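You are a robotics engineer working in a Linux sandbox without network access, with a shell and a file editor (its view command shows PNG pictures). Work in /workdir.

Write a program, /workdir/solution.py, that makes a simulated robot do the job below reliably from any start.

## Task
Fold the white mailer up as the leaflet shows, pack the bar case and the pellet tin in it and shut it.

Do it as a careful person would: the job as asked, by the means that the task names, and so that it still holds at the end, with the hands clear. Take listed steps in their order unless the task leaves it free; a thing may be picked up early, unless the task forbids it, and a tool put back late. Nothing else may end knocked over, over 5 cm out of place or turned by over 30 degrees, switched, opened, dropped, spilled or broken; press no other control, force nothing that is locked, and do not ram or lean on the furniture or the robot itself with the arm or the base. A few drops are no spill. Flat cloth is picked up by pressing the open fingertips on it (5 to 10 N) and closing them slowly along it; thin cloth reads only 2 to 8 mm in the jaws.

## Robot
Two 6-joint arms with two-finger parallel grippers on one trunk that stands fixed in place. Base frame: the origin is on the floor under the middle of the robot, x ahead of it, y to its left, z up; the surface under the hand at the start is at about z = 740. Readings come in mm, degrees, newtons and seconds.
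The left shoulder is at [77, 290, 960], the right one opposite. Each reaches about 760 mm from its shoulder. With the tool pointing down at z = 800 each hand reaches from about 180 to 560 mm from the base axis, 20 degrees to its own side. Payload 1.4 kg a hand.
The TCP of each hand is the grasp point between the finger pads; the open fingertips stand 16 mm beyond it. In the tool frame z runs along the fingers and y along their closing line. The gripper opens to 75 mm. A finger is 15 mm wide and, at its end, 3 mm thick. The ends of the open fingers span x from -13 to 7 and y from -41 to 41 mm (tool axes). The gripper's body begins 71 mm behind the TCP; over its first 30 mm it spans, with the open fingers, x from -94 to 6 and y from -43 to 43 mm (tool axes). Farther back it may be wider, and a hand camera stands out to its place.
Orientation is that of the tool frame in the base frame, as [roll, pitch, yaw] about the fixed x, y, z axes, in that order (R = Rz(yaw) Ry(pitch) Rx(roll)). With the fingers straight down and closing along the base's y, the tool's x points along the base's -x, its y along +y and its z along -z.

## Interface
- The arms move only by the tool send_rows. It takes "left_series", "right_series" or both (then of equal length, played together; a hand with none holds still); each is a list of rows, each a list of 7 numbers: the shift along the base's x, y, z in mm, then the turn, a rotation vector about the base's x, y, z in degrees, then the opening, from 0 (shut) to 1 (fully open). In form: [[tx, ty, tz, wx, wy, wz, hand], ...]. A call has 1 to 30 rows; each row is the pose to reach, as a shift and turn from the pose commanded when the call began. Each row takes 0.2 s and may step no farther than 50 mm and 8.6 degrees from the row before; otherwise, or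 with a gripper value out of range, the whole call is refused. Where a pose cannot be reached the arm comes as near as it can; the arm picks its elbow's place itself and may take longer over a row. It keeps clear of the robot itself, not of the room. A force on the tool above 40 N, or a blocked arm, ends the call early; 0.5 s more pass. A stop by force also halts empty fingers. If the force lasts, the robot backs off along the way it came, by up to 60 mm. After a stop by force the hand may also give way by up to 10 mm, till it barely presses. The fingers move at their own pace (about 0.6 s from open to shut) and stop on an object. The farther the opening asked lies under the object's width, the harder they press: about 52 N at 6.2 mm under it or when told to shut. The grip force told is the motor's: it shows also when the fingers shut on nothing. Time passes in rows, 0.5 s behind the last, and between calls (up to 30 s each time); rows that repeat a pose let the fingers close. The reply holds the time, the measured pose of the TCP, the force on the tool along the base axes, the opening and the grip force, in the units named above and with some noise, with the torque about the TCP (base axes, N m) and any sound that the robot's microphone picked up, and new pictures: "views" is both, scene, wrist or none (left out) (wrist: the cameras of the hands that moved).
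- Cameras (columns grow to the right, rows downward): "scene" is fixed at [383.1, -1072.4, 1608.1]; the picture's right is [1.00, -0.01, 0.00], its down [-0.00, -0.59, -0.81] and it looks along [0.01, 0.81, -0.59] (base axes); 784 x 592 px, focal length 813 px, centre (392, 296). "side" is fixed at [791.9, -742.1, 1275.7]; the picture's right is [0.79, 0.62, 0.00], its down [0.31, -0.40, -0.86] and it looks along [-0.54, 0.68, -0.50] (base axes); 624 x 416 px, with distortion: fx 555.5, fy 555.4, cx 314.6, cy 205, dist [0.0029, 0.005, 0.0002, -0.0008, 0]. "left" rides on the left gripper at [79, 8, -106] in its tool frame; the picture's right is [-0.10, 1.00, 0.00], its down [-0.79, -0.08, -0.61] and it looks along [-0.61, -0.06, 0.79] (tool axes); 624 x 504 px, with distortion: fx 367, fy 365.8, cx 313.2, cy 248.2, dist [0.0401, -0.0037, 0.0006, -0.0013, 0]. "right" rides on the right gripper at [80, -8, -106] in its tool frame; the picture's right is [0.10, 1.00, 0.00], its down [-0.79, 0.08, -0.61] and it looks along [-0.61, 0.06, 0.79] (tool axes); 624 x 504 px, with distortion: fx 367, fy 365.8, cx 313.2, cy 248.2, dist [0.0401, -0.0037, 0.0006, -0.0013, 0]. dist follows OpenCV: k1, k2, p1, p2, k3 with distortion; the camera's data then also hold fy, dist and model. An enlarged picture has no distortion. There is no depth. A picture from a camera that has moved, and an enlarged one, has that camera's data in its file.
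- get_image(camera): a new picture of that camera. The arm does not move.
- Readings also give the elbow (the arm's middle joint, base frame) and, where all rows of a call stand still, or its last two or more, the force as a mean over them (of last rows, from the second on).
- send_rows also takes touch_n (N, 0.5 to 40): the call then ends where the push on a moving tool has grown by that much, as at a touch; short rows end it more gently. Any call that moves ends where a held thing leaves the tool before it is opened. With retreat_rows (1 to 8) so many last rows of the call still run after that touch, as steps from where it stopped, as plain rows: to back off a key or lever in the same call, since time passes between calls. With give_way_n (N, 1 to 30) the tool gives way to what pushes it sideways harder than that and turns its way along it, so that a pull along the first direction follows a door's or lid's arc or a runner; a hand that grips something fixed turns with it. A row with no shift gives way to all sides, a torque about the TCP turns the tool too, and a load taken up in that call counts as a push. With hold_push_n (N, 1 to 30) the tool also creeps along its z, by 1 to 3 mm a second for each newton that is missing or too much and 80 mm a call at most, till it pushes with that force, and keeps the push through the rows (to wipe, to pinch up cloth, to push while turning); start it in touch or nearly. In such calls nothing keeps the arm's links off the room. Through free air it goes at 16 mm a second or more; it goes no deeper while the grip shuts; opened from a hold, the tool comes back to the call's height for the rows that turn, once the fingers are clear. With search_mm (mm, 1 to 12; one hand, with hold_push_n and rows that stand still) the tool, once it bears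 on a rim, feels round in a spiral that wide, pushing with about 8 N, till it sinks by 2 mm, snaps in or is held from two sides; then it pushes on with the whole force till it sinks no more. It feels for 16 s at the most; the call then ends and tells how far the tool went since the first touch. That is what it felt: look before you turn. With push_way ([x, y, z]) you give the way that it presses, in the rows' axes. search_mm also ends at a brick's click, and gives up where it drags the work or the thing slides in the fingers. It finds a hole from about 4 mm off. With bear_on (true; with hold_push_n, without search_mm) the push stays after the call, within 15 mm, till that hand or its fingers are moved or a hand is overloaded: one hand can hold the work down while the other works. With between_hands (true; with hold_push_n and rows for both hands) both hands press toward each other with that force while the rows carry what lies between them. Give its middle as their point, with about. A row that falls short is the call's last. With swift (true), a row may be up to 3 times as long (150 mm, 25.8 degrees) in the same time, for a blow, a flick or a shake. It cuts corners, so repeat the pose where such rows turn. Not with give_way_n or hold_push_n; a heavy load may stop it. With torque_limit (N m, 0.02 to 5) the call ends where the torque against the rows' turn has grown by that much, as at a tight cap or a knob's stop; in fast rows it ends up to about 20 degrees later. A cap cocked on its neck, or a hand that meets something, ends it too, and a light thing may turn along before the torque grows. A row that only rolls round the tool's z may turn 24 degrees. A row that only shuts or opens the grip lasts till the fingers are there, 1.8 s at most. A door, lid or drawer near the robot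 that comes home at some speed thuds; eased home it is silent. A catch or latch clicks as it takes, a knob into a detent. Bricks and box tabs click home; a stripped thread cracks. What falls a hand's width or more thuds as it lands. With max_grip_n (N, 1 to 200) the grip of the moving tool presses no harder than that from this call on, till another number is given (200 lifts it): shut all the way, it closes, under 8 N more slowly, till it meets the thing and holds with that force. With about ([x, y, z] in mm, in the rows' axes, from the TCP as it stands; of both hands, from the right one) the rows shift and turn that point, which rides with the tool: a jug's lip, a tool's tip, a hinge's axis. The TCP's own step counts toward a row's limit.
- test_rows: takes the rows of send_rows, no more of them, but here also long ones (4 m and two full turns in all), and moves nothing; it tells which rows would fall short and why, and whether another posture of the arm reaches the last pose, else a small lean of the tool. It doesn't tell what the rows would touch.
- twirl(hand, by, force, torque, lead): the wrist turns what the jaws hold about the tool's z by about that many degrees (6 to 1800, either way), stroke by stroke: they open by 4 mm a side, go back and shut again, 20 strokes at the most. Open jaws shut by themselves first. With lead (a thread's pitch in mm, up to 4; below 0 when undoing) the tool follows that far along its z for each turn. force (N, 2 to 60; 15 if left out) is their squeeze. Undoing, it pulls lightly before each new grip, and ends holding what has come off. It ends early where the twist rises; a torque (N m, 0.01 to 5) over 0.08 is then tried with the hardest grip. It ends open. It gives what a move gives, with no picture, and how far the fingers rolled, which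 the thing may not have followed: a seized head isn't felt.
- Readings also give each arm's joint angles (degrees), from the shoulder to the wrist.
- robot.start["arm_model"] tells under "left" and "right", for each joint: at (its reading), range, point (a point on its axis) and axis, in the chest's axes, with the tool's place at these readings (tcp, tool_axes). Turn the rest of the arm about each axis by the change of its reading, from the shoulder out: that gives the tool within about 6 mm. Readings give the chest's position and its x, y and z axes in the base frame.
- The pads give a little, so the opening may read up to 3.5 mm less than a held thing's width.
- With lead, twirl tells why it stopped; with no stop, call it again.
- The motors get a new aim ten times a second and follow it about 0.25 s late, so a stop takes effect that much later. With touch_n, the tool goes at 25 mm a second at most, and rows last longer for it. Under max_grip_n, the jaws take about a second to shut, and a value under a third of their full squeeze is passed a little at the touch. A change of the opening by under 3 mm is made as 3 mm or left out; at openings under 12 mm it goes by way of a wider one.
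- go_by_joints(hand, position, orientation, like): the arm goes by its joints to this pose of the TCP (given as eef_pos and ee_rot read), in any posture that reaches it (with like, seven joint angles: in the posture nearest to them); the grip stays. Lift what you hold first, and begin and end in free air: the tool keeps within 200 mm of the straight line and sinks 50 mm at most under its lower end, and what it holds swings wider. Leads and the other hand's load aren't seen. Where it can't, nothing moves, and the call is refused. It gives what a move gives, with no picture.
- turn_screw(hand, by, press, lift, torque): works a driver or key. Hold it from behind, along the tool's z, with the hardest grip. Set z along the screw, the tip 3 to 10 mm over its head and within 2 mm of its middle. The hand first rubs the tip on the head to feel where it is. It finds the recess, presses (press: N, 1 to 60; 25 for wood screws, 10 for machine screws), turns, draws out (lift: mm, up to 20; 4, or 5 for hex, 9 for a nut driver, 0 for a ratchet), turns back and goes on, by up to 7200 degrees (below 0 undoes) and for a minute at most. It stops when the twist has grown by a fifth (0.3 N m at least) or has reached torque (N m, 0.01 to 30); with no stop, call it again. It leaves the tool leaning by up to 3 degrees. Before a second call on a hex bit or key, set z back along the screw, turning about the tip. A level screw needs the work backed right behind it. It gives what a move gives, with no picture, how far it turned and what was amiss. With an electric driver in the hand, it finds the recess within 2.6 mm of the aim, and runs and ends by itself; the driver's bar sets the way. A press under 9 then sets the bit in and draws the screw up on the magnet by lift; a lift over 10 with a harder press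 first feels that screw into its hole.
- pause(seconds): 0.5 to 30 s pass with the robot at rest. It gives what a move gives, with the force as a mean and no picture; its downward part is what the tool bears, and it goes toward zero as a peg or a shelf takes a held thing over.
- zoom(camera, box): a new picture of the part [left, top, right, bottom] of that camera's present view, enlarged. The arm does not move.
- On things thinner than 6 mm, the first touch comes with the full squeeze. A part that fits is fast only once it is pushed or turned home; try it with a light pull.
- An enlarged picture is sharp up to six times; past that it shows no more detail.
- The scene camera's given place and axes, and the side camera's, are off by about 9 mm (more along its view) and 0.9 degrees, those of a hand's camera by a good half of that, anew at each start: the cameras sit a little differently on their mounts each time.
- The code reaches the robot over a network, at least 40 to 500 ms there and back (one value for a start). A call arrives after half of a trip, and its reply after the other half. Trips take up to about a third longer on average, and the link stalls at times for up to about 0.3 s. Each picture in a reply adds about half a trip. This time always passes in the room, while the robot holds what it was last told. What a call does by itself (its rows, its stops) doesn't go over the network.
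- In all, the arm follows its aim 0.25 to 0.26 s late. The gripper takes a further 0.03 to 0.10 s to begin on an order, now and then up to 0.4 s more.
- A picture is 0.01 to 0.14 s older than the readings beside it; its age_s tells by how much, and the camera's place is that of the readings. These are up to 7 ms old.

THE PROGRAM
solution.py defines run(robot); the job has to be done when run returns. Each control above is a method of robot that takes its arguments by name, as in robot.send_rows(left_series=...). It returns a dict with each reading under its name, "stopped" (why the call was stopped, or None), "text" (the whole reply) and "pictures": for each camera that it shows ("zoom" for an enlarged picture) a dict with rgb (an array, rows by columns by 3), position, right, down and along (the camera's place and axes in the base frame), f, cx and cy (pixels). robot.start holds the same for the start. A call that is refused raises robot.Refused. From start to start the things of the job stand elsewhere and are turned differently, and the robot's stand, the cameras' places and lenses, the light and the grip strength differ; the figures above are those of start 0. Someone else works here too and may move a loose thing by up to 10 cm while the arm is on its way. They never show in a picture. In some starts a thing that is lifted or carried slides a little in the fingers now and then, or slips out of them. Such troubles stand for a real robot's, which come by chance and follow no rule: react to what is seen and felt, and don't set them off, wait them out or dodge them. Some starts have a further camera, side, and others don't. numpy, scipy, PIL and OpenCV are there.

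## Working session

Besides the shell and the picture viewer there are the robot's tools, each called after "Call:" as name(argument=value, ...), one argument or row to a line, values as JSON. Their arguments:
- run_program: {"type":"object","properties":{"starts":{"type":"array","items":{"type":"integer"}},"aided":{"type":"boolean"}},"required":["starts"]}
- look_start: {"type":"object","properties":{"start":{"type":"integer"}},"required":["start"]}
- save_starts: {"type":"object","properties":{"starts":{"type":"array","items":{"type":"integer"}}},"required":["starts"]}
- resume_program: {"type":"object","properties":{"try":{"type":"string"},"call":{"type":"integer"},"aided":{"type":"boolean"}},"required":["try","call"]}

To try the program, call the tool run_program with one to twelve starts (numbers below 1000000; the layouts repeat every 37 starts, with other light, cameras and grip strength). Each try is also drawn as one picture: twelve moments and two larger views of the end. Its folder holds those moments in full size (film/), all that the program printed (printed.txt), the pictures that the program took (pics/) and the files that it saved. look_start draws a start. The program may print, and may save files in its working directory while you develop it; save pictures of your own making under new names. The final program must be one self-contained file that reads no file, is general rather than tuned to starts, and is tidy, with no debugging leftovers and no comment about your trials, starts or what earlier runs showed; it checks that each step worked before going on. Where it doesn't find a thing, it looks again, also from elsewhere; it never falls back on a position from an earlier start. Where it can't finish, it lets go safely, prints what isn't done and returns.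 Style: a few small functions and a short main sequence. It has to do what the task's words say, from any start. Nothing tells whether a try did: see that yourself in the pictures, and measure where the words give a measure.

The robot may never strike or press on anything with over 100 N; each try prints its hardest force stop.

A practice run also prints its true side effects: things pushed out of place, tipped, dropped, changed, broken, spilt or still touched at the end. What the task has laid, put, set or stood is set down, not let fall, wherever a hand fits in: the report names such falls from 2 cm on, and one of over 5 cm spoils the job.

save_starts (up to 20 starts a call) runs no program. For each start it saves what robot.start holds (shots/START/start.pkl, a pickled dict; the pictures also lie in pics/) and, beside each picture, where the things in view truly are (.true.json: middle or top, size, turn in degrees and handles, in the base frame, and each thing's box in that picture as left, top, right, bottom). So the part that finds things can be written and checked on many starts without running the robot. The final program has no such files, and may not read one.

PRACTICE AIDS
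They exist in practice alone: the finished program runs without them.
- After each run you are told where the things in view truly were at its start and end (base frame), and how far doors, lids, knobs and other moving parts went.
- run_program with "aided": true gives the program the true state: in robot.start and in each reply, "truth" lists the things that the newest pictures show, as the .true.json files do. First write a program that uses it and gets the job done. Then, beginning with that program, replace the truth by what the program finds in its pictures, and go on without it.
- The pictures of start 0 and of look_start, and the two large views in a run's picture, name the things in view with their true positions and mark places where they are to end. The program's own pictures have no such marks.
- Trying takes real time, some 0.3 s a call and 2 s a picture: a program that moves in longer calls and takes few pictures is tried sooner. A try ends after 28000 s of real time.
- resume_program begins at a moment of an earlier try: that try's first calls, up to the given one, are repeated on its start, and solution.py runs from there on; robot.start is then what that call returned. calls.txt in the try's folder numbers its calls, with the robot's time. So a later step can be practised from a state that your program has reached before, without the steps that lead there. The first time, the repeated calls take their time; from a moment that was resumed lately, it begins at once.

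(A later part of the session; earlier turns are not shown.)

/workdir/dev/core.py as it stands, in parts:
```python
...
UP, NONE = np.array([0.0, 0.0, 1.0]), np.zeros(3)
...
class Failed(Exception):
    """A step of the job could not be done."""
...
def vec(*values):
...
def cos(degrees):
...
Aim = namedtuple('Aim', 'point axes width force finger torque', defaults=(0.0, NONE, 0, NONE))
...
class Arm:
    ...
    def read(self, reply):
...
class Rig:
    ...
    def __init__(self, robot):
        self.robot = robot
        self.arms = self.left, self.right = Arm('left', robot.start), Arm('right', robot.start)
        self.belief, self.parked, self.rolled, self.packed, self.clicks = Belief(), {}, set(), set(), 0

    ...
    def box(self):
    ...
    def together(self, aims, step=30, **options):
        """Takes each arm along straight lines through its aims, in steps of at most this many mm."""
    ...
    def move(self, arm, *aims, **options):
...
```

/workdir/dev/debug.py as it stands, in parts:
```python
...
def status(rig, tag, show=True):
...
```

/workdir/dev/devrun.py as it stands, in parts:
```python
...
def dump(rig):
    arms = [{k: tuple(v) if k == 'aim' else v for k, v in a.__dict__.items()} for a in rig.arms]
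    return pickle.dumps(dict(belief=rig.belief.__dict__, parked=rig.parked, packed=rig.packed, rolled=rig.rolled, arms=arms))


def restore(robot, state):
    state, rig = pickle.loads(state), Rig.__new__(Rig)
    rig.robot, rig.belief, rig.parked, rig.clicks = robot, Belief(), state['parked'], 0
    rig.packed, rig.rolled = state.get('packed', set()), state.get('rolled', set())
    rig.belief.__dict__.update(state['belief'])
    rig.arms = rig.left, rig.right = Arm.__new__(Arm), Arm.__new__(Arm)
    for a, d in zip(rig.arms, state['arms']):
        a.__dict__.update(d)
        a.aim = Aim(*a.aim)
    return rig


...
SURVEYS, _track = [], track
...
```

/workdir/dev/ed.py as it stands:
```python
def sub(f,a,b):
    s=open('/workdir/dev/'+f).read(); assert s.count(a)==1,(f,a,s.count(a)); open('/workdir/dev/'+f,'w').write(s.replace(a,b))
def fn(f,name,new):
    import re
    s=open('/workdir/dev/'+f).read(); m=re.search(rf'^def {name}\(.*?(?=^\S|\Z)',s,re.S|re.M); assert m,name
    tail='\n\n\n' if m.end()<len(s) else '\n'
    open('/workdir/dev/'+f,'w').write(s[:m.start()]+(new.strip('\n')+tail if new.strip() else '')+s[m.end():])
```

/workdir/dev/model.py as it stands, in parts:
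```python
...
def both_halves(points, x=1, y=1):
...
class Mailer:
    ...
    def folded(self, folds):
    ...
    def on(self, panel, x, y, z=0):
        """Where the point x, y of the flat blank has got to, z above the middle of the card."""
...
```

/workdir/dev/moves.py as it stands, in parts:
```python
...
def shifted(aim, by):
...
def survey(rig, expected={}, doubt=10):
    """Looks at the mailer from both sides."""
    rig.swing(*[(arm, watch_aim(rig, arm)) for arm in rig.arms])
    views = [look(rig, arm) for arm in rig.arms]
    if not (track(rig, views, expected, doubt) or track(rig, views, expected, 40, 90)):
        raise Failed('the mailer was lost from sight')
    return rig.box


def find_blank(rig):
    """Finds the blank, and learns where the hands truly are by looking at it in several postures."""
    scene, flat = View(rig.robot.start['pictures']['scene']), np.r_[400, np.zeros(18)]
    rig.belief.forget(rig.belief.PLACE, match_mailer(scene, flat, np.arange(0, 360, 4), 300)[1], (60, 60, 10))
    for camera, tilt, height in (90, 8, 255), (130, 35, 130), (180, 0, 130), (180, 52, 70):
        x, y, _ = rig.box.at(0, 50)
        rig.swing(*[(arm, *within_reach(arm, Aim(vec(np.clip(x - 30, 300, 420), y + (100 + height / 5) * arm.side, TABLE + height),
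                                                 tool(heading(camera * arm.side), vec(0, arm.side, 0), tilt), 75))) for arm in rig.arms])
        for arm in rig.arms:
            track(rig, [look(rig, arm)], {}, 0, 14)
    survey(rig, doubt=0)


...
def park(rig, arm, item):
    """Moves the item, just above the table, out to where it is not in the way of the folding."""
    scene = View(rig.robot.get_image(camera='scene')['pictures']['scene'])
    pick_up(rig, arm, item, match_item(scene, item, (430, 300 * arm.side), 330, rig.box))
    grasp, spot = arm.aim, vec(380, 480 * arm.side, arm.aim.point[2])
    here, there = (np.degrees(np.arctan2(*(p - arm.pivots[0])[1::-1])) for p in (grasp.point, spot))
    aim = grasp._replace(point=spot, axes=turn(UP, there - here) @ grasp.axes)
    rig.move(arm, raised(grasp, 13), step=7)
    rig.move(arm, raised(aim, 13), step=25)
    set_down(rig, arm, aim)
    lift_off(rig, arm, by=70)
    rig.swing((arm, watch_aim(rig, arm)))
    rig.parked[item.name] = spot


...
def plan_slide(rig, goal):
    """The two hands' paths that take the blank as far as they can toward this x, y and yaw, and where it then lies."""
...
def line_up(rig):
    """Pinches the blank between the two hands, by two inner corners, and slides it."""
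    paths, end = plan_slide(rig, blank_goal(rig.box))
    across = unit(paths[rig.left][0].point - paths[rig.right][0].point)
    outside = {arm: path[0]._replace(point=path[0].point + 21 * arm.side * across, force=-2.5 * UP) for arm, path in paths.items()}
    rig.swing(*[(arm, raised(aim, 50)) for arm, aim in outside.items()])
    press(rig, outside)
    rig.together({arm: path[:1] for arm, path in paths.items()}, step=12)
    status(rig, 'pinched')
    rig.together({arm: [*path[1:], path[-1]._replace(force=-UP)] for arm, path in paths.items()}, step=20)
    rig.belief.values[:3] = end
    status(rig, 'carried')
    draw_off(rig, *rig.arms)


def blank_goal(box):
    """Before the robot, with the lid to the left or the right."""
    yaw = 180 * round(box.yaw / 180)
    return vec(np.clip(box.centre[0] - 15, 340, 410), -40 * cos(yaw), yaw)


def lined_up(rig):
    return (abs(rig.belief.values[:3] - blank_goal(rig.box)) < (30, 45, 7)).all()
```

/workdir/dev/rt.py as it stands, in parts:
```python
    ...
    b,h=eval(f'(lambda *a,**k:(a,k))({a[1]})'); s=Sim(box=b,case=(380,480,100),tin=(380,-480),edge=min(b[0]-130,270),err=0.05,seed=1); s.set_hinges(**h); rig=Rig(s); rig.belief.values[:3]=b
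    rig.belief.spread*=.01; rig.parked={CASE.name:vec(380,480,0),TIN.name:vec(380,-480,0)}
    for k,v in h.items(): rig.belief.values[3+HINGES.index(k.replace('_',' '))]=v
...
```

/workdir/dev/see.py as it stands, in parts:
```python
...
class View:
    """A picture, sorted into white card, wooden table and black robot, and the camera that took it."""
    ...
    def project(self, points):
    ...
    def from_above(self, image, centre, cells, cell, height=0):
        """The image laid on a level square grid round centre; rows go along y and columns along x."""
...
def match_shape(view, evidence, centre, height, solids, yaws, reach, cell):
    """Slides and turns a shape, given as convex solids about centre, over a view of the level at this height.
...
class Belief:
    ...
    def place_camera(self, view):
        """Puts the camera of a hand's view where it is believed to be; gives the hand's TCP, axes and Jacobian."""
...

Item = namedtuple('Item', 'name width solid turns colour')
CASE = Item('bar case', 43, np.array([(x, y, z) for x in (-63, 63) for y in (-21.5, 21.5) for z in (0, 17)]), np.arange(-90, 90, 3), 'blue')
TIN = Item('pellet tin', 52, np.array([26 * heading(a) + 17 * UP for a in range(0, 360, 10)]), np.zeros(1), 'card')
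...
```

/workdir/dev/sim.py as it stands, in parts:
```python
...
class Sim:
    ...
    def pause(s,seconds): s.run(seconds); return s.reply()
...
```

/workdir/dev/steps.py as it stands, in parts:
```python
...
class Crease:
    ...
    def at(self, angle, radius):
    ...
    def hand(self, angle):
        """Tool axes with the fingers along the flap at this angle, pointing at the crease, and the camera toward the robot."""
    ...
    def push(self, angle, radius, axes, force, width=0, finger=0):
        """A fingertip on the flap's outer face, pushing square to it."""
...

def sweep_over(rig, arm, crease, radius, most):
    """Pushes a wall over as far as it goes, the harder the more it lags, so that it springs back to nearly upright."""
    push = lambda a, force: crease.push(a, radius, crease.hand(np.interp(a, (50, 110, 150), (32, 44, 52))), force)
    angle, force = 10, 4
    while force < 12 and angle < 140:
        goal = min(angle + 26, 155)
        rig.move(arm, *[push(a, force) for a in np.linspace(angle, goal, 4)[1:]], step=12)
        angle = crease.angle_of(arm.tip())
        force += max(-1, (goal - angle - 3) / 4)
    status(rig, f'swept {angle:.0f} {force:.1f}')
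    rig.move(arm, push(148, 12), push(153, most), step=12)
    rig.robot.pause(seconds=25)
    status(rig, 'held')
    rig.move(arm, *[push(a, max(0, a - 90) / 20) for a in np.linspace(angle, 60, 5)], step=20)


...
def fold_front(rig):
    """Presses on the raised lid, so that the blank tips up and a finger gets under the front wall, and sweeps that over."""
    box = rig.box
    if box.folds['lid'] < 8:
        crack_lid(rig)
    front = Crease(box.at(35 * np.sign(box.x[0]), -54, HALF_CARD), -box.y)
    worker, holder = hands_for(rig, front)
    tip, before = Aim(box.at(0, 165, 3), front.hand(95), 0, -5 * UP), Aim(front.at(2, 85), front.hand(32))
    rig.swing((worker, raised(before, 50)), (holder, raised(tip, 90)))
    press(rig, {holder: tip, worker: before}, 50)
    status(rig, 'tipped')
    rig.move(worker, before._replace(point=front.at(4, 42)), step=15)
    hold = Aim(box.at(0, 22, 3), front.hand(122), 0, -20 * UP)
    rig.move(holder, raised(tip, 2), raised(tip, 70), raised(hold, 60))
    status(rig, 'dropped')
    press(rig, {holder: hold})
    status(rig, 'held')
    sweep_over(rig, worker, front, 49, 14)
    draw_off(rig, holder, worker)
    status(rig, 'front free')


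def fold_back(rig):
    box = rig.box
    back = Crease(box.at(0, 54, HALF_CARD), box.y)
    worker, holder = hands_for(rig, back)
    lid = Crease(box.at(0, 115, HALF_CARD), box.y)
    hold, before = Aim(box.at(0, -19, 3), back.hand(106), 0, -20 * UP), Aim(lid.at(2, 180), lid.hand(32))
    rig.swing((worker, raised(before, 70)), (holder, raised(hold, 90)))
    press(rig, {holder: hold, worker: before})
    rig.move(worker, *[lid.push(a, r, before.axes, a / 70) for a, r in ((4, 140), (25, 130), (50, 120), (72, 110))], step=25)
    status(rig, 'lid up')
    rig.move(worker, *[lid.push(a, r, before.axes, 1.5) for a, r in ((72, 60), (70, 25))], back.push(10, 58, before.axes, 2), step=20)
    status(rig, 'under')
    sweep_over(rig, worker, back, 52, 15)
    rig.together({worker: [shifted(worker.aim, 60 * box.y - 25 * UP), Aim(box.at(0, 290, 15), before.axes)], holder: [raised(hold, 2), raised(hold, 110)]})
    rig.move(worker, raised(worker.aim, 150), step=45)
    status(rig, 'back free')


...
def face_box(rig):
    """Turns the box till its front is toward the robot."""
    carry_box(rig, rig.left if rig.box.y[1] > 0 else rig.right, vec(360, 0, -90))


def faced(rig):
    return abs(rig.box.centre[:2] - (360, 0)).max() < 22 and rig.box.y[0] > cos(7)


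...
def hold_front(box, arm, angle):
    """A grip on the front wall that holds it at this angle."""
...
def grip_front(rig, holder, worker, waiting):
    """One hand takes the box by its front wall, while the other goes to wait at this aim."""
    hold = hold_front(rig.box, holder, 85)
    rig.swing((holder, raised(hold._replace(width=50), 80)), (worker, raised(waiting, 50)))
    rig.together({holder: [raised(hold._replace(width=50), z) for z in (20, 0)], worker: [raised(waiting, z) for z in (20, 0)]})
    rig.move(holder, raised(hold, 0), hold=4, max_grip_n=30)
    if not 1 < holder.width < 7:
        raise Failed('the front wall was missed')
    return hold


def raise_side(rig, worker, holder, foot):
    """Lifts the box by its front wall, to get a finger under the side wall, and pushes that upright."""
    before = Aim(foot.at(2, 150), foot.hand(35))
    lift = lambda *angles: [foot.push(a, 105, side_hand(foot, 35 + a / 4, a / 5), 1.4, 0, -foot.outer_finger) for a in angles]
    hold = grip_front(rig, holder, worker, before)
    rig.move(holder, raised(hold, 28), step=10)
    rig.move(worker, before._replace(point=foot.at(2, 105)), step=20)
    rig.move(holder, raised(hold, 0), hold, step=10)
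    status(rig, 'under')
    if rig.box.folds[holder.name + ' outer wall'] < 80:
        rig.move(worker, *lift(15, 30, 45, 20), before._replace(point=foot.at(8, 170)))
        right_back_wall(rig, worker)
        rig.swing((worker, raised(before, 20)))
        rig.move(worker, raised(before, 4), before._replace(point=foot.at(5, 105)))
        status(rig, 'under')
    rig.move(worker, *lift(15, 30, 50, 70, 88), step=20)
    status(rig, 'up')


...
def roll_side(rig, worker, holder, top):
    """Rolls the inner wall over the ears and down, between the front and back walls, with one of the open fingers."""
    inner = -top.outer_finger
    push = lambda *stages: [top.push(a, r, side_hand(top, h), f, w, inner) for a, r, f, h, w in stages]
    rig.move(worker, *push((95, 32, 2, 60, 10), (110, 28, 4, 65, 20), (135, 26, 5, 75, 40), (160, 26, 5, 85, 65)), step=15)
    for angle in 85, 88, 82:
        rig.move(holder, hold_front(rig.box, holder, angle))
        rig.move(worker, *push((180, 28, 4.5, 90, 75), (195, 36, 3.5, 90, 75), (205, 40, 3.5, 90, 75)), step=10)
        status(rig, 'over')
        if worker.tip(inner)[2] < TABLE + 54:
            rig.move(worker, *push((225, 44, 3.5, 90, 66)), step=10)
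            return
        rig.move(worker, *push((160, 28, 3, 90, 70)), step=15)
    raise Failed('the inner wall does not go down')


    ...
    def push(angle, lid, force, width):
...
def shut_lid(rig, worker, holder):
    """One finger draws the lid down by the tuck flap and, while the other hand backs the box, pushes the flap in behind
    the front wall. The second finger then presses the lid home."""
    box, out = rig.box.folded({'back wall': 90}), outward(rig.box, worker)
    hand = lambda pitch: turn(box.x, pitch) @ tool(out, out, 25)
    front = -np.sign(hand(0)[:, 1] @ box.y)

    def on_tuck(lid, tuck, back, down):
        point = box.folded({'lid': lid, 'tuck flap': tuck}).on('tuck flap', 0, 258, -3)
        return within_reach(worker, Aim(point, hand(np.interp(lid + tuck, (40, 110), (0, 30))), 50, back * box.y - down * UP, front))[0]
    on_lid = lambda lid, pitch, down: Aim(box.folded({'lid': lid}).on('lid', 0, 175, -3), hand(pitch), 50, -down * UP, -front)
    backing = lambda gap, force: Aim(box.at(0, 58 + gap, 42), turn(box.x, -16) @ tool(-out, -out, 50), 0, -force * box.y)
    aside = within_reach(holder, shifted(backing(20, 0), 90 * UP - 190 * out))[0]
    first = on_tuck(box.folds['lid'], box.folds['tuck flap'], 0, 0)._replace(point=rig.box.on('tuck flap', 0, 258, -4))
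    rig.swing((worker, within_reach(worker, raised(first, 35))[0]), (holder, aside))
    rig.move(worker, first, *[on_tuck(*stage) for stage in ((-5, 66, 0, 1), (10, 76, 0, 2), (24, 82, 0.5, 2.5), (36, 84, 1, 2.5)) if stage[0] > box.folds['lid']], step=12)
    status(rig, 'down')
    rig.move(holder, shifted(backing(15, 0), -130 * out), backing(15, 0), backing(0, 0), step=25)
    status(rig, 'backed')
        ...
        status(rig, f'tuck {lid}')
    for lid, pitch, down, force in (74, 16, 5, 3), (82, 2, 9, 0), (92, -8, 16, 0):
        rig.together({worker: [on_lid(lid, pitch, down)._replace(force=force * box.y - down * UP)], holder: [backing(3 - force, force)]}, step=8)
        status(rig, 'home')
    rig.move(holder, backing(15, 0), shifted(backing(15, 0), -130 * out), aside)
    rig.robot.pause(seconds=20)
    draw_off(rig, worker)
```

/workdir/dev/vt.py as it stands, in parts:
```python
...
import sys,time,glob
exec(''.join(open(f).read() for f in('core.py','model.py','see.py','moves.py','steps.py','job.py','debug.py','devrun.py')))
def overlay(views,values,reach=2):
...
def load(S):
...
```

View /tmp/f.png

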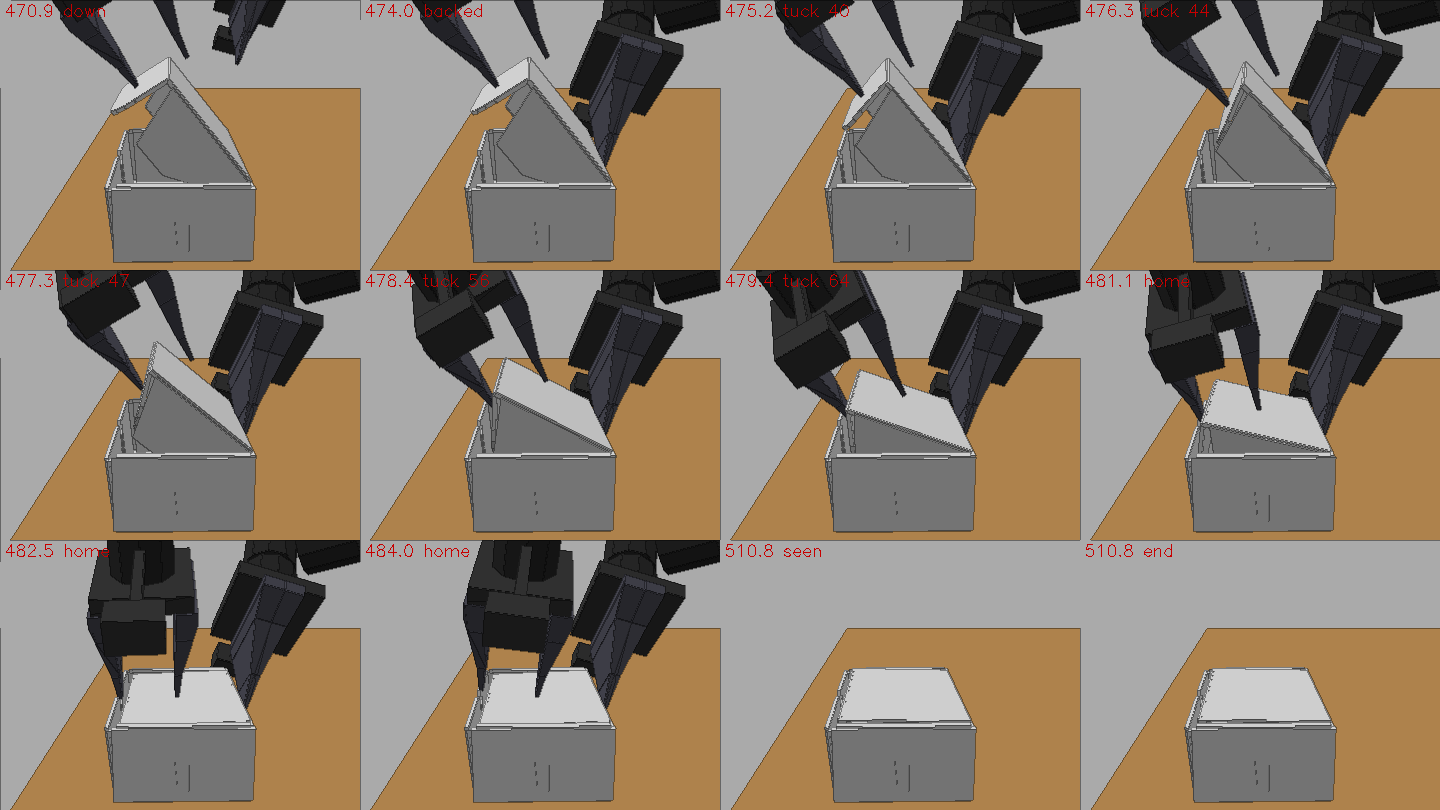

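```bash
cd /workdir/dev; export OMP_NUM_THREADS=1; cat vt.py; python3 - <<'E'
from ed import *
sub('steps.py','''    for lid, pitch, down, force in (74, 16, 5, 3), (82, 2, 9, 0), (92, -8, 16, 0):
        rig.together({worker: [on_lid(lid, pitch, down)._replace(force=force * box.y - down * UP)], holder: [backing(3 - force, force)]}, step=8)
        status(rig, 'home')
    rig.move(holder, backing(15, 0), shifted(backing(15, 0), -130 * out), aside)
''','''    rig.together({worker: [on_lid(74, 16, 3, 5), on_lid(83, 4, 0, 9)], holder: [backing(0, 3), backing(15, 0)]}, step=8)
    status(rig, 'home')
    rig.move(holder, shifted(backing(15, 0), -130 * out), aside)
    rig.move(worker, on_lid(92, -6, 0, 15), step=8)
    status(rig, 'home')
''')
sub('steps.py',"on_lid = lambda lid, pitch, down: Aim(box.folded({'lid': lid}).on('lid', 0, 175, -3), hand(pitch), 50, -down * UP, -front)","on_lid = lambda lid, pitch, back, down: Aim(box.folded({'lid': lid}).on('lid', 0, 175, -3), hand(pitch), 50, back * box.y - down * UP, -front)")
sub('see.py','''Item = namedtuple(''','''def table_edge(views):
    """How far ahead of the robot the wood begins."""
    wood = sum(view.from_above(view.wood, (400, 0), 120, 4) for view in views)
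    counts = (wood > 0.5).sum(0)[120::-1]
    return 400 - 4 * np.argmax(counts < 0.2 * counts[:10].mean())


Item = namedtuple(''')
sub('moves.py','''        raise Failed('the mailer was lost from sight')
    return rig.box
''','''        raise Failed('the mailer was lost from sight')
    return views
''')
sub('moves.py',"    survey(rig, doubt=0)\n","    rig.station = max(360, table_edge(survey(rig, doubt=0)) + 78)\n    status(rig, f'station {rig.station}')\n")
sub('moves.py',"vec(380, 480 * arm.side, arm.aim.point[2])","vec(max(380, rig.station - 15), 480 * arm.side, arm.aim.point[2])")
sub('moves.py',"""def blank_goal(box):
    \"\"\"Before the robot, with the lid to the left or the right.\"\"\"
    yaw = 180 * round(box.yaw / 180)
    return vec(np.clip(box.centre[0] - 15, 340, 410), -40 * cos(yaw), yaw)
""","""def blank_goal(rig):
    \"\"\"Before the robot, with the lid to the left or the right.\"\"\"
    yaw = 180 * round(rig.box.yaw / 180)
    return vec(np.clip(rig.box.centre[0] - 15, rig.station - 20, 410), -40 * cos(yaw), yaw)
""")
sub('moves.py',"plan_slide(rig, blank_goal(rig.box))","plan_slide(rig, blank_goal(rig))")
sub('moves.py',"- blank_goal(rig.box))","- blank_goal(rig))")
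sub('steps.py',"vec(360, 0, -90))","vec(rig.station, 0, -90))")
sub('steps.py',"abs(rig.box.centre[:2] - (360, 0)).max() < 22","abs(rig.box.centre[:2] - (rig.station + 5, 0)).max() < 20")
sub('core.py',"        self.belief, self.parked,","        self.station = None  # how far ahead the middle of the box is to stand\n        self.belief, self.parked,")
sub('devrun.py',"rolled=rig.rolled,","rolled=rig.rolled, station=rig.station,")
sub('devrun.py',"    rig.belief.__dict__.update","    rig.station = state.get('station', 360)\n    rig.belief.__dict__.update")
sub('rt.py',"rig.belief.spread*=.01;","rig.belief.spread*=.01; rig.station=b[0];")
E
cat > te.py <<'E'
import pickle,sys
exec(''.join(open(f).read() for f in('core.py','model.py','see.py','moves.py','steps.py','job.py','debug.py')))
exec(open('devrun.py').read().split('class LogRobot')[0])
ims=[]
for t in sys.argv[1:]:
    S=pickle.load(open(f'/workdir/runs/{t}/log.pkl','rb'))[2]
    i=[k for k,s in enumerate(S) if len(s['views'])==2][0]; s=S[i]; rig=restore(None,s['state']); views=[]
    for n,p in s['views']:
        v=View({**p,'rgb':cv2.imdecode(p['rgb'],1)},getattr(rig,n)); rig.belief.place_camera(v); views.append(v)
    print(t,table_edge(views),[table_edge([v]) for v in views])
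    ims.append(np.hstack([np.uint8(v.from_above(v.rgb,(400,0),120,4))[::-1] for v in views]))
cv2.imwrite('/tmp/m.png',np.vstack([np.hstack(ims[:3]),np.hstack(ims[3:])])[...,::-1])
E
python3 te.py 030_start{0,3,8,14,25,32}
```

```text
"""vt.py try[:call] ... : replays the recorded surveys; overlay of the last in /tmp/m.png"""
import sys,time,glob
exec(''.join(open(f).read() for f in('core.py','model.py','see.py','moves.py','steps.py','job.py','debug.py','devrun.py')))
def overlay(views,values,reach=2):
    ims=[]
    for v in views:
        im=cv2.resize(v.lens['rgb'][...,::-1],None,fx=2,fy=2,interpolation=cv2.INTER_CUBIC); _,_,px,n=v.edges(Mailer(values)); ok=v.nearest_edges(px,n,reach)[1]
        for p,o in zip(px,ok): cv2.circle(im,tuple(np.int32(np.round((p*2+.5)*8))),10,(0,200,0) if o else (0,0,255),-1,cv2.LINE_AA,3)
        c=np.clip(np.int32(np.median(px,0)*2) if len(px) else (624,400),(450,260),(1248-450,1008-260)); ims.append(im[c[1]-260:c[1]+260,c[0]-450:c[0]+450])
    return cv2.resize(np.hstack(ims),None,fx=.8,fy=.8,interpolation=cv2.INTER_AREA)
def load(S):
    rig=restore(None,S['state']); views=[View({**p,'rgb':cv2.imdecode(p['rgb'],1)},getattr(rig,h)) for h,p in S['views']]
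    for v in views: rig.belief.place_camera(v)
    return rig,views
if __name__=='__main__':
  status=lambda r,t,s=True:print('  ',t,end=' ') if s else None
  for arg in sys.argv[1:]:
    name,_,call=arg.partition(':')
    for f in sorted(glob.glob(f'../runs/{name}*/log.pkl')):
      L=pickle.load(open(f,'rb'))
      for S in (L[2] if len(L)>2 else []):
        if call and S['n']!=int(call) or len(S['views'])<2: continue
        rig,views=load(S); t=time.time(); ex=S['args'][0]; ex|={'right front ear':-25,'left front ear':-25} if set(ex)=={'front wall','lid'} else {}; ok=_track(rig,views,*S['args'])
        if not ok: ok=2*_track(rig,views,ex,40,90)
        so,me=support(views,rig.belief.values).sum(1); F=rig.box.folds
        print(f[8:-8],S['n'],int(ok),f'{me:.0f}/{so:.0f}',_f(rig.belief.values[:3]),*[f'{_short(k)}{F[k]:.0f}/{v:.0f}' for k,v in S['truth'].items() if abs(F[k]-v)>3 or k in ex],f'{time.time()-t:.1f}s')
        cv2.imwrite('/tmp/m.png',overlay(views,rig.belief.values))
030_start0 164 [np.int64(164), np.int64(164)]
030_start3 264 [np.int64(256), np.int64(268)]
030_start8 324 [np.int64(328), np.int64(324)]
030_start14 212 [np.int64(212), np.int64(224)]
030_start25 260 [np.int64(264), np.int64(256)]
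030_start32 188 [np.int64(336), np.int64(188)]
```

View /tmp/m.png

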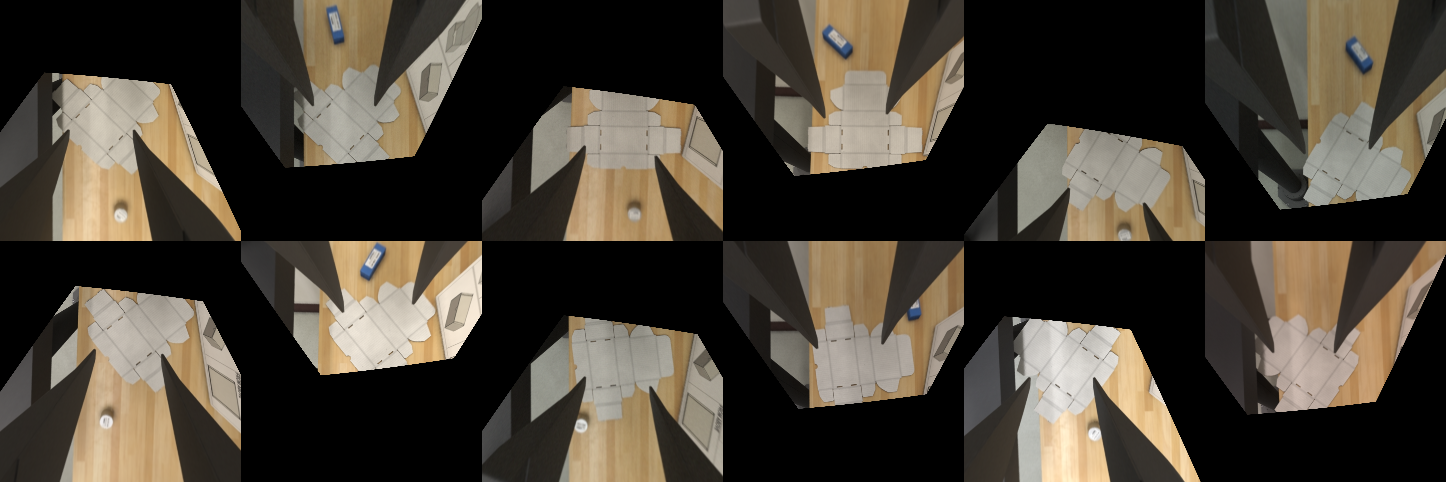

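```bash
cd /workdir/dev; export OMP_NUM_THREADS=1; python3 - <<'E'
from ed import *
sub('moves.py',"rig.station = max(360, table_edge(survey(rig, doubt=0)) + 78)","rig.station = np.clip(table_edge(survey(rig, doubt=0)) + 78, 360, 410)")
sub('steps.py','''    lift = lambda *angles: [foot.push(a, 105, side_hand''','''    radius = 105 if rig.box.folds[worker.name + ' outer wall'] < 25 else 80
    lift = lambda *angles: [foot.push(a, radius, side_hand''')
E
(time python3 rt.py '418,-40,2,front_wall=84,back_wall=80,lid=-17,right_front_ear=-15,left_front_ear=-15,right_back_ear=-12,left_back_ear=-12' far '5..15' > /tmp/far.txt 2>&1 &) ; python3 rt.py '360,0,-90,front_wall=78,back_wall=74,lid=-15,right_front_ear=87,left_front_ear=87,right_back_ear=83,left_back_ear=83,right_outer_wall=48,right_wall_top=42,right_inner_wall=15' x '8..8' 2>&1 | cut -c1-250; sleep 200; cut -c1-230 /tmp/far.txt | grep -v '^wing\|^let go\|^astray'
```

```text
under: box 360,0,-90 FW78 BW74 lid-15 RFE87 RBE83 ROW48 RWT42 RIW15 LFE87 LBE83 | at358,-0,-90 FW85 BW71 lid-16 RFE87 RBE83 ROW47 RWT42 RIW15 LFE87 LBE83 | L -41,-59,30 e -1,-2,-2 F 0,-1,-14 w3 | R 202,-16,5 e -1,-1,0 F -2,-3,2
righted: tilt5 FW90 BW92 lid-9 RBE89 RLW3 | R 100,57,111 e 0,-2,0 F -3,-4,1
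under: tilt0 FW85 BW71 lid-16 RBE83 RLW-0 | R 201,-16,11 e -1,-1,0 F -2,-3,1
up: ROW69 RWT50 RIW19 | R 99,-16,85 e -5,-1,4 F -1,-3,-0
over: BW76 RFE90 RBE132 ROW88 RWT60 RIW42 | R 44,-7,61 e -16,-2,12 F 2,1,-11 ('hands', (18, 38.0, 'left finger1 2', 'right finger1 2'))
over: FW88 BW77 RBE138 RWT62 RIW41 | L -41,-57,30 e -1,-2,-3 F 1,3,-12 w3 ('hands', (18, 38.4, 'left finger1 2', 'right finger1 2'))
over: FW82 BW78 RBE140 ROW87 | L -41,-60,29 e -1,-2,-3 F -2,-4,-10 w3 ('hands', (18, 42.6, 'left finger1 2', 'right finger1 2'))
Trying to fold the right side wall, the inner wall does not go down.
trouble: BW71 RFE88 RBE89 ROW68 RWT71 RIW33 | R 67,-7,74 e -6,-2,-1 F 1,1,0 w70 ('hands', (21, 46.8, 'left finger1 2', 'right finger1 2'))
seen: box 356,1,-90 FW75 BW72 lid-17 RFE88 RBE84 ROW48 RWT38 RIW26 LFE89 LBE84 | at357,1,-90 FW78 RBE85 ROW49 RWT46 RIW17
under: at354,1,-90 FW85 ROW50 | R 202,-16,5 e -1,-1,0 F -2,-3,2
righted: tilt4 FW90 BW92 lid-9 RBE89 RLW2 | R 100,59,110 e 0,-2,-0 F -3,-4,1
under: tilt0 FW85 BW71 lid-16 RBE85 RLW-0 | R 201,-16,11 e -1,-1,0 F -2,-3,1
up: ROW65 RWT53 RIW21 | R 99,-16,85 e -5,-1,4 F -1,-3,-0
over: BW77 RBE137 ROW86 RWT62 RIW41 | R 44,-9,61 e -17,-4,12 F 2,2,-11 ('hands', (18, 91.8, 'left finger1 2', 'right finger1 2'))
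over: FW88 BW79 RBE142 ROW85 RWT64 RIW40 | L -41,-57,30 e -1,-2,-3 F 1,3,-12 w3 ('hands', (18, 92.2, 'left finger1 2', 'right finger1 2'))
over: FW82 RBE144 ROW84 | L -42,-60,29 e -2,-2,-3 F -2,-4,-10 w3 ('hands', (19, 96.4, 'left finger1 2', 'right finger1 2'))
Trying to fold the right side wall, the inner wall does not go down.
trouble: BW71 RBE92 ROW65 RWT71 RIW34 | R 66,-9,74 e -7,-4,-1 F 1,1,1 w70 ('hands', (21, 100.6, 'left finger1 2', 'right finger1 2'))
seen: box 353,1,-90 FW75 BW72 lid-17 RFE88 RBE84 ROW52 RWT35 RIW31 LFE89 LBE84 | at354,2,-90 FW78 RBE88 ROW51 RWT49 RIW20
under: at352,1,-90 FW85 | R 202,-16,5 e -1,-1,0 F -2,-3,2
righted: at351,1,-90 tilt4 FW90 BW92 lid-9 RLW2 | R 100,59,110 e 0,-2,-0 F -3,-4,1
under: at352,1,-90 tilt0 FW85 BW71 lid-16 RLW-0 | R 201,-16,11 e -1,-1,0 F -2,-3,1
up: ROW63 RWT55 RIW23 | R 98,-16,85 e -6,-1,4 F -0,-4,-0
over: BW78 RBE142 ROW84 RWT64 RIW41 | R 43,-10,61 e -17,-5,12 F 2,2,-11 ('hands', (18, 145.6, 'left finger1 2', 'right finger1 2'))
over: FW88 BW80 RBE146 ROW83 RWT65 | L -41,-57,30 e -1,-2,-3 F 1,3,-12 w3 ('hands', (18, 146.0, 'left finger1 2', 'right finger1 2'))
over: FW82 ROW82 | L -41,-60,29 e -1,-2,-3 F -2,-4,-10 w3 ('hands', (19, 150.0, 'left finger1 2', 'right finger1 2'))
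Trying to fold the right side wall, the inner wall does not go down.
trouble: BW71 RBE95 ROW63 RWT72 RIW35 | R 66,-10,74 e -7,-5,-1 F 1,1,1 w70 ('hands', (21, 154.4, 'left finger1 2', 'right finger1 2'))
seen: box 350,1,-89 FW75 BW72 lid-17 RFE88 RBE85 ROW53 RWT38 RIW36 LFE89 LBE84 | at351,2,-89 FW78 RBE90 ROW53 RWT51 RIW22
FAILED it was not possible to fold the right side wall
gripped: box 418,-40,2 FW84 BW80 lid-17 RFE-15 RBE-12 LFE-15 LBE-12 | at419,-42,2 FW93 BW77 lid-18 RFE-15 RBE-12 LFE-15 LBE-12 | L -1,-54,24 e -1,3,-5 F -2,2,-0 w3
carried: box 418,0,-90 FW84 BW80 lid-17 RFE-15 RBE-12 LFE-15 LBE-12 | at416,-2,-90 tilt3 FW90 BW74 | L -0,-55,30 e -0,2,1 F -1,-1,-2 w3
seen: box 415,-2,-90 FW82 BW77 lid-18 RFE-15 RBE-12 LFE-15 LBE-12 | tilt0 FW84 BW77
ear: FW73 RFE156 | L -35,1,5 e 0,-2,2 F -0,-0,-15 | R 66,-40,20 e 4,-2,-2 F -4,-6,-1
ear: FW84 BW65 RFE83 RBE156 | R 68,49,24 e 6,10,1 F -5,7,-3
seen: box 415,-2,-90 FW84 BW78 lid-19 RFE84 RBE83 LFE-15 LBE-12 | BW77 RBE83
ear: FW74 LFE156 | L -66,-40,19 e -3,-3,-2 F 4,-6,-0 | R 35,1,5 e -0,-2,2 F 0,-0,-15
ear: FW84 BW61 LFE83 LBE156 | L -68,50,24 e -5,11,1 F 5,6,-3
seen: box 415,-2,-90 FW82 BW78 lid-19 RFE84 RBE83 LFE84 LBE84 | BW77 LBE83
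under: at414,-1,-89 FW86 ROW6 RWT4 RIW3 | L -43,-59,29 e -3,-2,-3 F 1,-0,-13 w3 | R 205,-15,3 e 2,0,-2 F -3,-3,2
righted: tilt6 FW91 BW91 lid-10 ROW15 RWT-0 RIW-0 RLW3 | R 99,61,111 e -1,-2,1 F -2,-5,0
under: tilt0 FW85 BW78 lid-18 ROW16 RLW-0 | R 201,-15,11 e -2,-0,1 F -2,-4,1
up: BW77 RFE89 RBE88 ROW85 RWT4 RIW3 | R 102,-16,107 e -3,-1,1 F -1,-4,-0
over: BW78 ROW87 RWT68 RIW62 | R 66,-7,48 e 5,-2,-0 F 0,-1,-6
  ~ heard: click, click
pinched: BW79 RBE90 ROW89 RWT85 RIW96 | R 94,-3,24 e 1,2,1 F -2,0,-3 w10
dragged: at414,-1,-90 BW81 RWT87 RIW94 | R 94,-3,20 e 1,2,-3 F -2,-0,-24 w10
opened: RWT85 RIW89 | R 93,-6,14 e 0,-1,-1 F -0,-1,-1 w45
seen: box 414,-1,-89 FW83 BW84 lid-19 RFE81 RBE81 ROW86 RWT81 RIW86 LFE85 LBE84 | BW83 RWT89 RIW90
under: at412,1,-90 BW84 RWT90 LOW8 LWT4 LIW4 | L -203,-16,4 e -0,-1,-2 F 2,-3,1 | R 40,-59,29 e 0,-2,-3 F 0,-0,-13 w3
up: FW86 LFE89 LBE89 LOW86 LIW3 | L -103,-15,107 e 2,0,0 F 1,-4,0
over: FW85 ROW90 LOW88 LWT92 LIW33 | L -67,-7,48 e -6,-2,-0 F -0,-1,-7
  ~ heard: click, click
pinched: BW85 LOW90 LWT91 LIW90 | L -96,-4,24 e -3,1,0 F 2,1,-3 w10
dragged:
opened: BW84 LWT90 | L -96,-6,14 e -3,-1,-2 F -0,-1,-1 w45
seen: box 412,1,-90 FW83 BW85 lid-19 RFE81 RBE81 ROW86 RWT80 RIW86 LFE82 LBE82 LOW86 LWT67 LIW84 |
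bar case [380. 479. -80.] [380.  479.  -80.1]: box 412,2,-90 FW83 BW85 lid-19 RFE81 RBE81 ROW86 RWT80 RIW86 LFE82 LBE82 LOW86 LWT67 LIW84 |
fetched: @b0,7,85,0 | L 1,5,81 e 1,-4,-4 F 3,5,2 w43 SWING left finger 0 x bar case
laid: @b-1,5,10,0 | L 1,6,6 e 1,-3,-1 F -1,-1,-1 w54
before: | L -1,-32,6 e -1,-2,-2 F -1,-2,-1
shoved: @b-1,30,10,-1 | L 1,-19,8 e 1,-3,0 F 2,5,-1 w43
seen: box 413,1,-90 FW82 BW85 lid-19 RFE80 RBE81 ROW86 RWT79 RIW86 LFE81 LBE81 LOW87 LWT65 LIW83 |
pellet tin [ 378. -478.    0.] [ 377. -477.    0.]:
fetched: @p-0,-13,86 | R -2,-19,83 e -2,-3,-2 F -3,4,1 w52 SWING right finger 0 x pellet tin
in: at417,0,-89 @b-1,31,10,0 @p1,-17,11 | R 1,-18,8 e 1,-4,-2 F -3,5,-0 w52
laid: at417,1,-89 @b-0,31,10,0 @p2,-17,10 | R -1,-16,6 e -1,-2,-1 F 1,0,-1 w66
seen: box 417,1,-89 FW82 BW85 lid-19 RFE80 RBE81 ROW86 RWT78 RIW86 LFE80 LBE81 LOW86 LWT64 LIW83 |
gripped: at417,0,-89 BW88 lid-14 @b-1,31,10,0 @p1,-17,10 | L -46,-11,4 e -1,-2,1 F 0,-1,-17 | R 36,92,189 e 1,-1,1 F -2,-5,-1 w3
rolled: at417,1,-89 BW84 lid-40 TF107 @b-0,31,10,0 @p2,-16,10 | R 35,110,147 e -0,-4,2 F -3,1,-4 w3
seen: box 418,1,-89 FW82 BW85 lid-18 TF55 RFE80 RBE81 ROW86 RWT76 RIW85 LFE80 LBE81 LOW85 LWT63 LIW83 | lid-18 RLW-0
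gripped: BW87 lid-10 RLW1 | R 110,68,118 e -1,-2,2 F -1,-3,-1 w3 left j5 x tuck flap
rolled: BW85 lid-7 RLW90 | R 86,47,124 e -1,0,3 F -4,3,-1 w3 left j5 x tuck flap
pinched: BW86 lid-8 TF52 RLW179 | R 61,67,119 e 10,2,2 F -5,3,-1 w4 left j5 x tuck flap
seen: box 419,1,-89 FW82 BW85 lid-19 TF58 RFE80 RBE81 RLW97 ROW87 RWT76 RIW85 LFE80 LBE81 LOW86 LWT62 LIW83 | RLW99
gripped: BW87 lid-10 TF52 LLW1 | L -110,69,118 e 1,-2,2 F 1,-4,-1 w3 | R 45,-11,4 e 0,-2,1 F -0,-0,-17 right j5 x tuck flap
rolled: BW85 lid-7 TF54 LLW89 @b-1,31,10,1 | L -86,47,124 e 1,-0,3 F 4,3,-1 w3 right j5 x tuck flap
pinched: BW87 lid-8 TF48 LLW179 | L -60,66,120 e -9,1,3 F 6,3,-2 w4 right j5 x tuck flap
seen: box 419,1,-89 FW82 BW84 lid-17 TF56 RFE80 RBE80 RLW97 ROW88 RWT75 RIW85 LFE80 LBE81 LLW98 LOW86 LWT61 LIW83 | LLW99
down: BW90 lid38 TF82 | L -193,79,129 e -3,1,-3 F -0,3,1 | R 2,-43,129 e 2,-0,-1 F 2,-2,-3 w50
backed: | L 1,57,43 e 1,-1,1 F -1,-6,0
tuck 40: TF99 | R 2,-37,122 e 2,5,5 F -0,3,-6 w50
tuck 44: lid40 TF115 | R 2,-30,116 e 2,9,11 F -0,7,-9 w50
tuck 47: BW88 lid50 | R 2,-36,103 e 2,1,5 F -0,9,-9 w51
tuck 56: BW89 lid63 @b-1,31,10,0 | R 2,-44,81 e 2,-3,-2 F -0,6,-5 w51
tuck 64: lid71 | R 2,-46,67 e 2,-1,-3 F -0,5,-4 w51
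home: at419,1,-89 FW84 BW90 lid92 TF88 @b-0,30,10,0 @p2,-17,10 | L 0,73,42 e 0,0,-0 F 1,8,-0 | R 3,-6,63 e 3,-0,-10 F -1,2,-5 w50
home: at418,1,-89 @b-0,31,10,0 @p2,-16,10 | L -191,80,137 e -1,2,5 F -1,3,1
seen: box 418,1,-89 FW82 BW89 lid81 TF87 RFE80 RBE82 RLW97 ROW89 RWT75 RIW85 LFE80 LBE82 LLW98 LOW86 LWT61 LIW83 | lid88 TF90 @p2,-17,10
real	1m33.336s
user	1m31.843s
sys	0m0.132s
```

```bash
cd /workdir/dev; export OMP_NUM_THREADS=1; python3 - <<'E'
from ed import *
sub('steps.py',"for angle in 85, 88, 82:","for angle in 86, 88.5, 83.5:")
sub('steps.py',"hold = hold_front(rig.box, holder, 85)","hold = hold_front(rig.box, holder, 86)")
sub('steps.py',"def sweep_over(rig, arm, crease, radius, most):","def sweep_over(rig, arm, crease, radius, most, pauses):")
sub('steps.py',"    rig.robot.pause(seconds=25)\n","    for _ in range(pauses):\n        rig.robot.pause(seconds=28)\n")
sub('steps.py',"front, 49, 14)","front, 49, 14, 1)")
sub('steps.py',"back, 52, 15)","back, 52, 15, 2)")
import pickle,sys
exec(open('vt.py').read().split("if __name__")[0])
ims=[]
for t,n in(('030_start25',219),('030_start14',None),('030_start0',None)):
    L=pickle.load(open(f'../runs/{t}/log.pkl','rb')); S=[s for s in L[2] if 'tuck flap' in s['args'][0]][0]; S=L[2][L[2].index(S)-1]
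    rig,views=load(S); c=rig.box.centre
    ims.append(np.hstack([np.uint8(v.from_above(v.rgb,c,130,1,20)).transpose(1,0,2)[::-1,::-1] for v in views]))
cv2.imwrite('/tmp/m.png',np.hstack(ims)[...,::-1])
E
python3 mk.py 'find_blank; 0..15'
```

```text
(no output)
```

View /tmp/m.png

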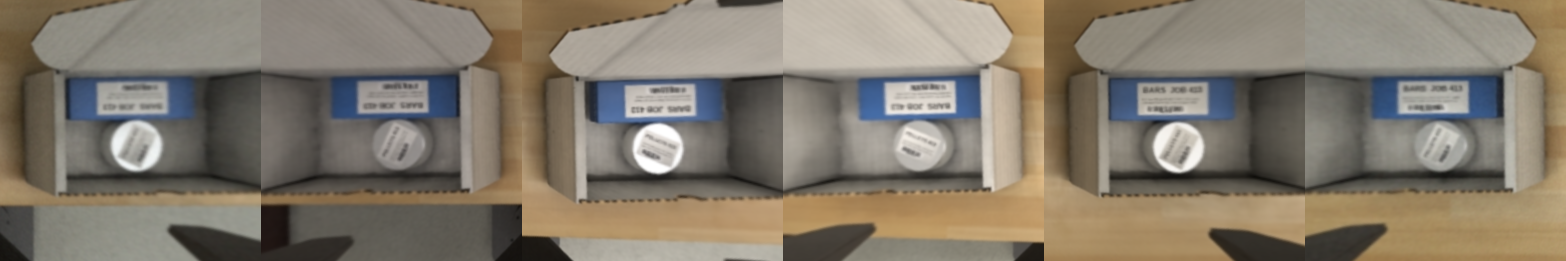

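```bash
cd /workdir/dev; export OMP_NUM_THREADS=1; cat >> see.py <<'E'


def match_packed(views, item, box):
    """The x, y and yaw of the item in the box's own frame, if both views show it there alike; else None."""
    places = []
    for view in views:
        evidence, solid = 2 * view.blue - 1, item.solid
        if item is TIN:  # it differs from the shaded floor only by its brightness
            case = cv2.dilate(cv2.morphologyEx(view.blue, cv2.MORPH_CLOSE, np.ones((45, 45))), np.ones((3, 3)))
            around = cv2.GaussianBlur(view.light * (1 - case), (0, 0), 12) / (cv2.GaussianBlur(1 - case, (0, 0), 12) + 1e-6)
            evidence = np.clip(8 * (view.light - around), -1, 1) * (1 - case)
        opening = np.int32(view.project(np.array([box.at(x, y, 62) for x, y in both_halves([(90, -52), (90, 52)], x=-1)])))
        evidence = evidence * cv2.fillPoly(0 * evidence, [opening], 1)
        score, place = match_shape(view, evidence, box.centre, 20, [solid + 3 * UP], box.yaw + item.turns[abs(item.turns) < 35], 60, 1.5)
        status(None, f'{score:.2f} {(box.axes.T @ (vec(*place[:2], 0) - box.centre))[:2].round()} {place[2] - box.yaw:.0f}')
        if score > 0.3:
            places.append(np.r_[(box.axes.T @ (vec(*place[:2], 0) - box.centre))[:2], place[2] - box.yaw])
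    if len(places) == 2 and abs(places[0] - places[1]).max() < 9:
        return np.mean(places, 0)
E
cat > vp.py <<'E'
import pickle,sys,glob
exec(open('vt.py').read().split("if __name__")[0])
status=lambda r,t,s=True:print('  ',t,end=' ')
for f in sorted(sum((glob.glob(f'../runs/{a}*/log.pkl') for a in sys.argv[1:]),[])):
    L=pickle.load(open(f,'rb')); k=[i for i,s in enumerate(L[2]) if 'tuck flap' in s['args'][0]]
    if not k: continue
    for S in L[2][k[0]-3:k[0]]:
        rig,views=load(S); status=lambda *a:None; _track(rig,views,*S['args']); status=lambda r,t,s=True:print('  ',t,end=' ')
        print(f[8:-8],S['n'],end=' ')
        for item in CASE,TIN: r=match_packed(views,item,rig.box); print('->',None if r is None else r.round(),end=' | ')
        print()
E
python3 vp.py 030
```

```text
030_start0 185    0.03 [-60.  60.] 21    0.02 [60. 60.] -21 -> None |    0.34 [ 47. -18.] 0    0.33 [-46. -18.] 0 -> None | 
030_start0 204    0.25 [-6. 30.] 0    0.40 [-10.  30.] 0 -> None |    0.42 [ 46. -17.] 0    0.41 [-47. -18.] 0 -> None | 
030_start0 221    0.29 [-6. 30.] 0    0.43 [-10.  30.] 0 -> None |    0.66 [  3. -18.] 0    0.57 [  4. -20.] 0 -> [  4. -19.   0.] | 
030_start14 188    0.03 [-59.  61.] 18    0.02 [61. 59.] -24 -> None |    0.32 [ 46. -19.] 0    0.29 [-45. -19.] 0 -> None | 
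030_start14 207    0.28 [14. 28.] 0    0.37 [ 9. 30.] 0 -> None |    0.40 [ 48. -17.] 0    0.35 [-45. -19.] 0 -> None | 
030_start14 224    0.28 [14. 28.] 0    0.40 [10. 30.] 0 -> None |    0.64 [  4. -18.] 0    0.59 [  7. -18.] 0 -> [  6. -18.   0.] | 
030_start25 183    0.03 [-61.  59.] 21    0.03 [59. 61.] -21 -> None |    0.30 [ 44. -18.] 0    0.29 [-46. -20.] 0 -> None | 
030_start25 202    0.27 [10. 30.] 0    0.35 [ 4. 30.] 0 -> None |    0.41 [ 46. -17.] 0    0.37 [-45. -19.] 0 -> None | 
030_start25 219    0.29 [ 9. 30.] 0    0.39 [-9. 30.] 0 -> None |    0.70 [  4. -18.] 0    0.61 [  6. -18.] 0 -> [  5. -18.   0.] | 
030_start3 178    0.03 [-59.  61.] 21    0.02 [61. 59.] -24 -> None |    0.32 [ 45. -17.] 0    0.32 [-45. -20.] 0 -> None | 
030_start3 204    0.18 [ 7. 28.] 0    0.36 [ 3. 30.] 0 -> None |    0.42 [ 47. -17.] 0    0.37 [-46. -19.] 0 -> None | 
030_start3 221    0.24 [ 9. 28.] 0    0.39 [-8. 30.] 0 -> None |    0.72 [  4. -17.] 0    0.63 [  5. -18.] 0 -> [  4. -17.   0.] | 
```

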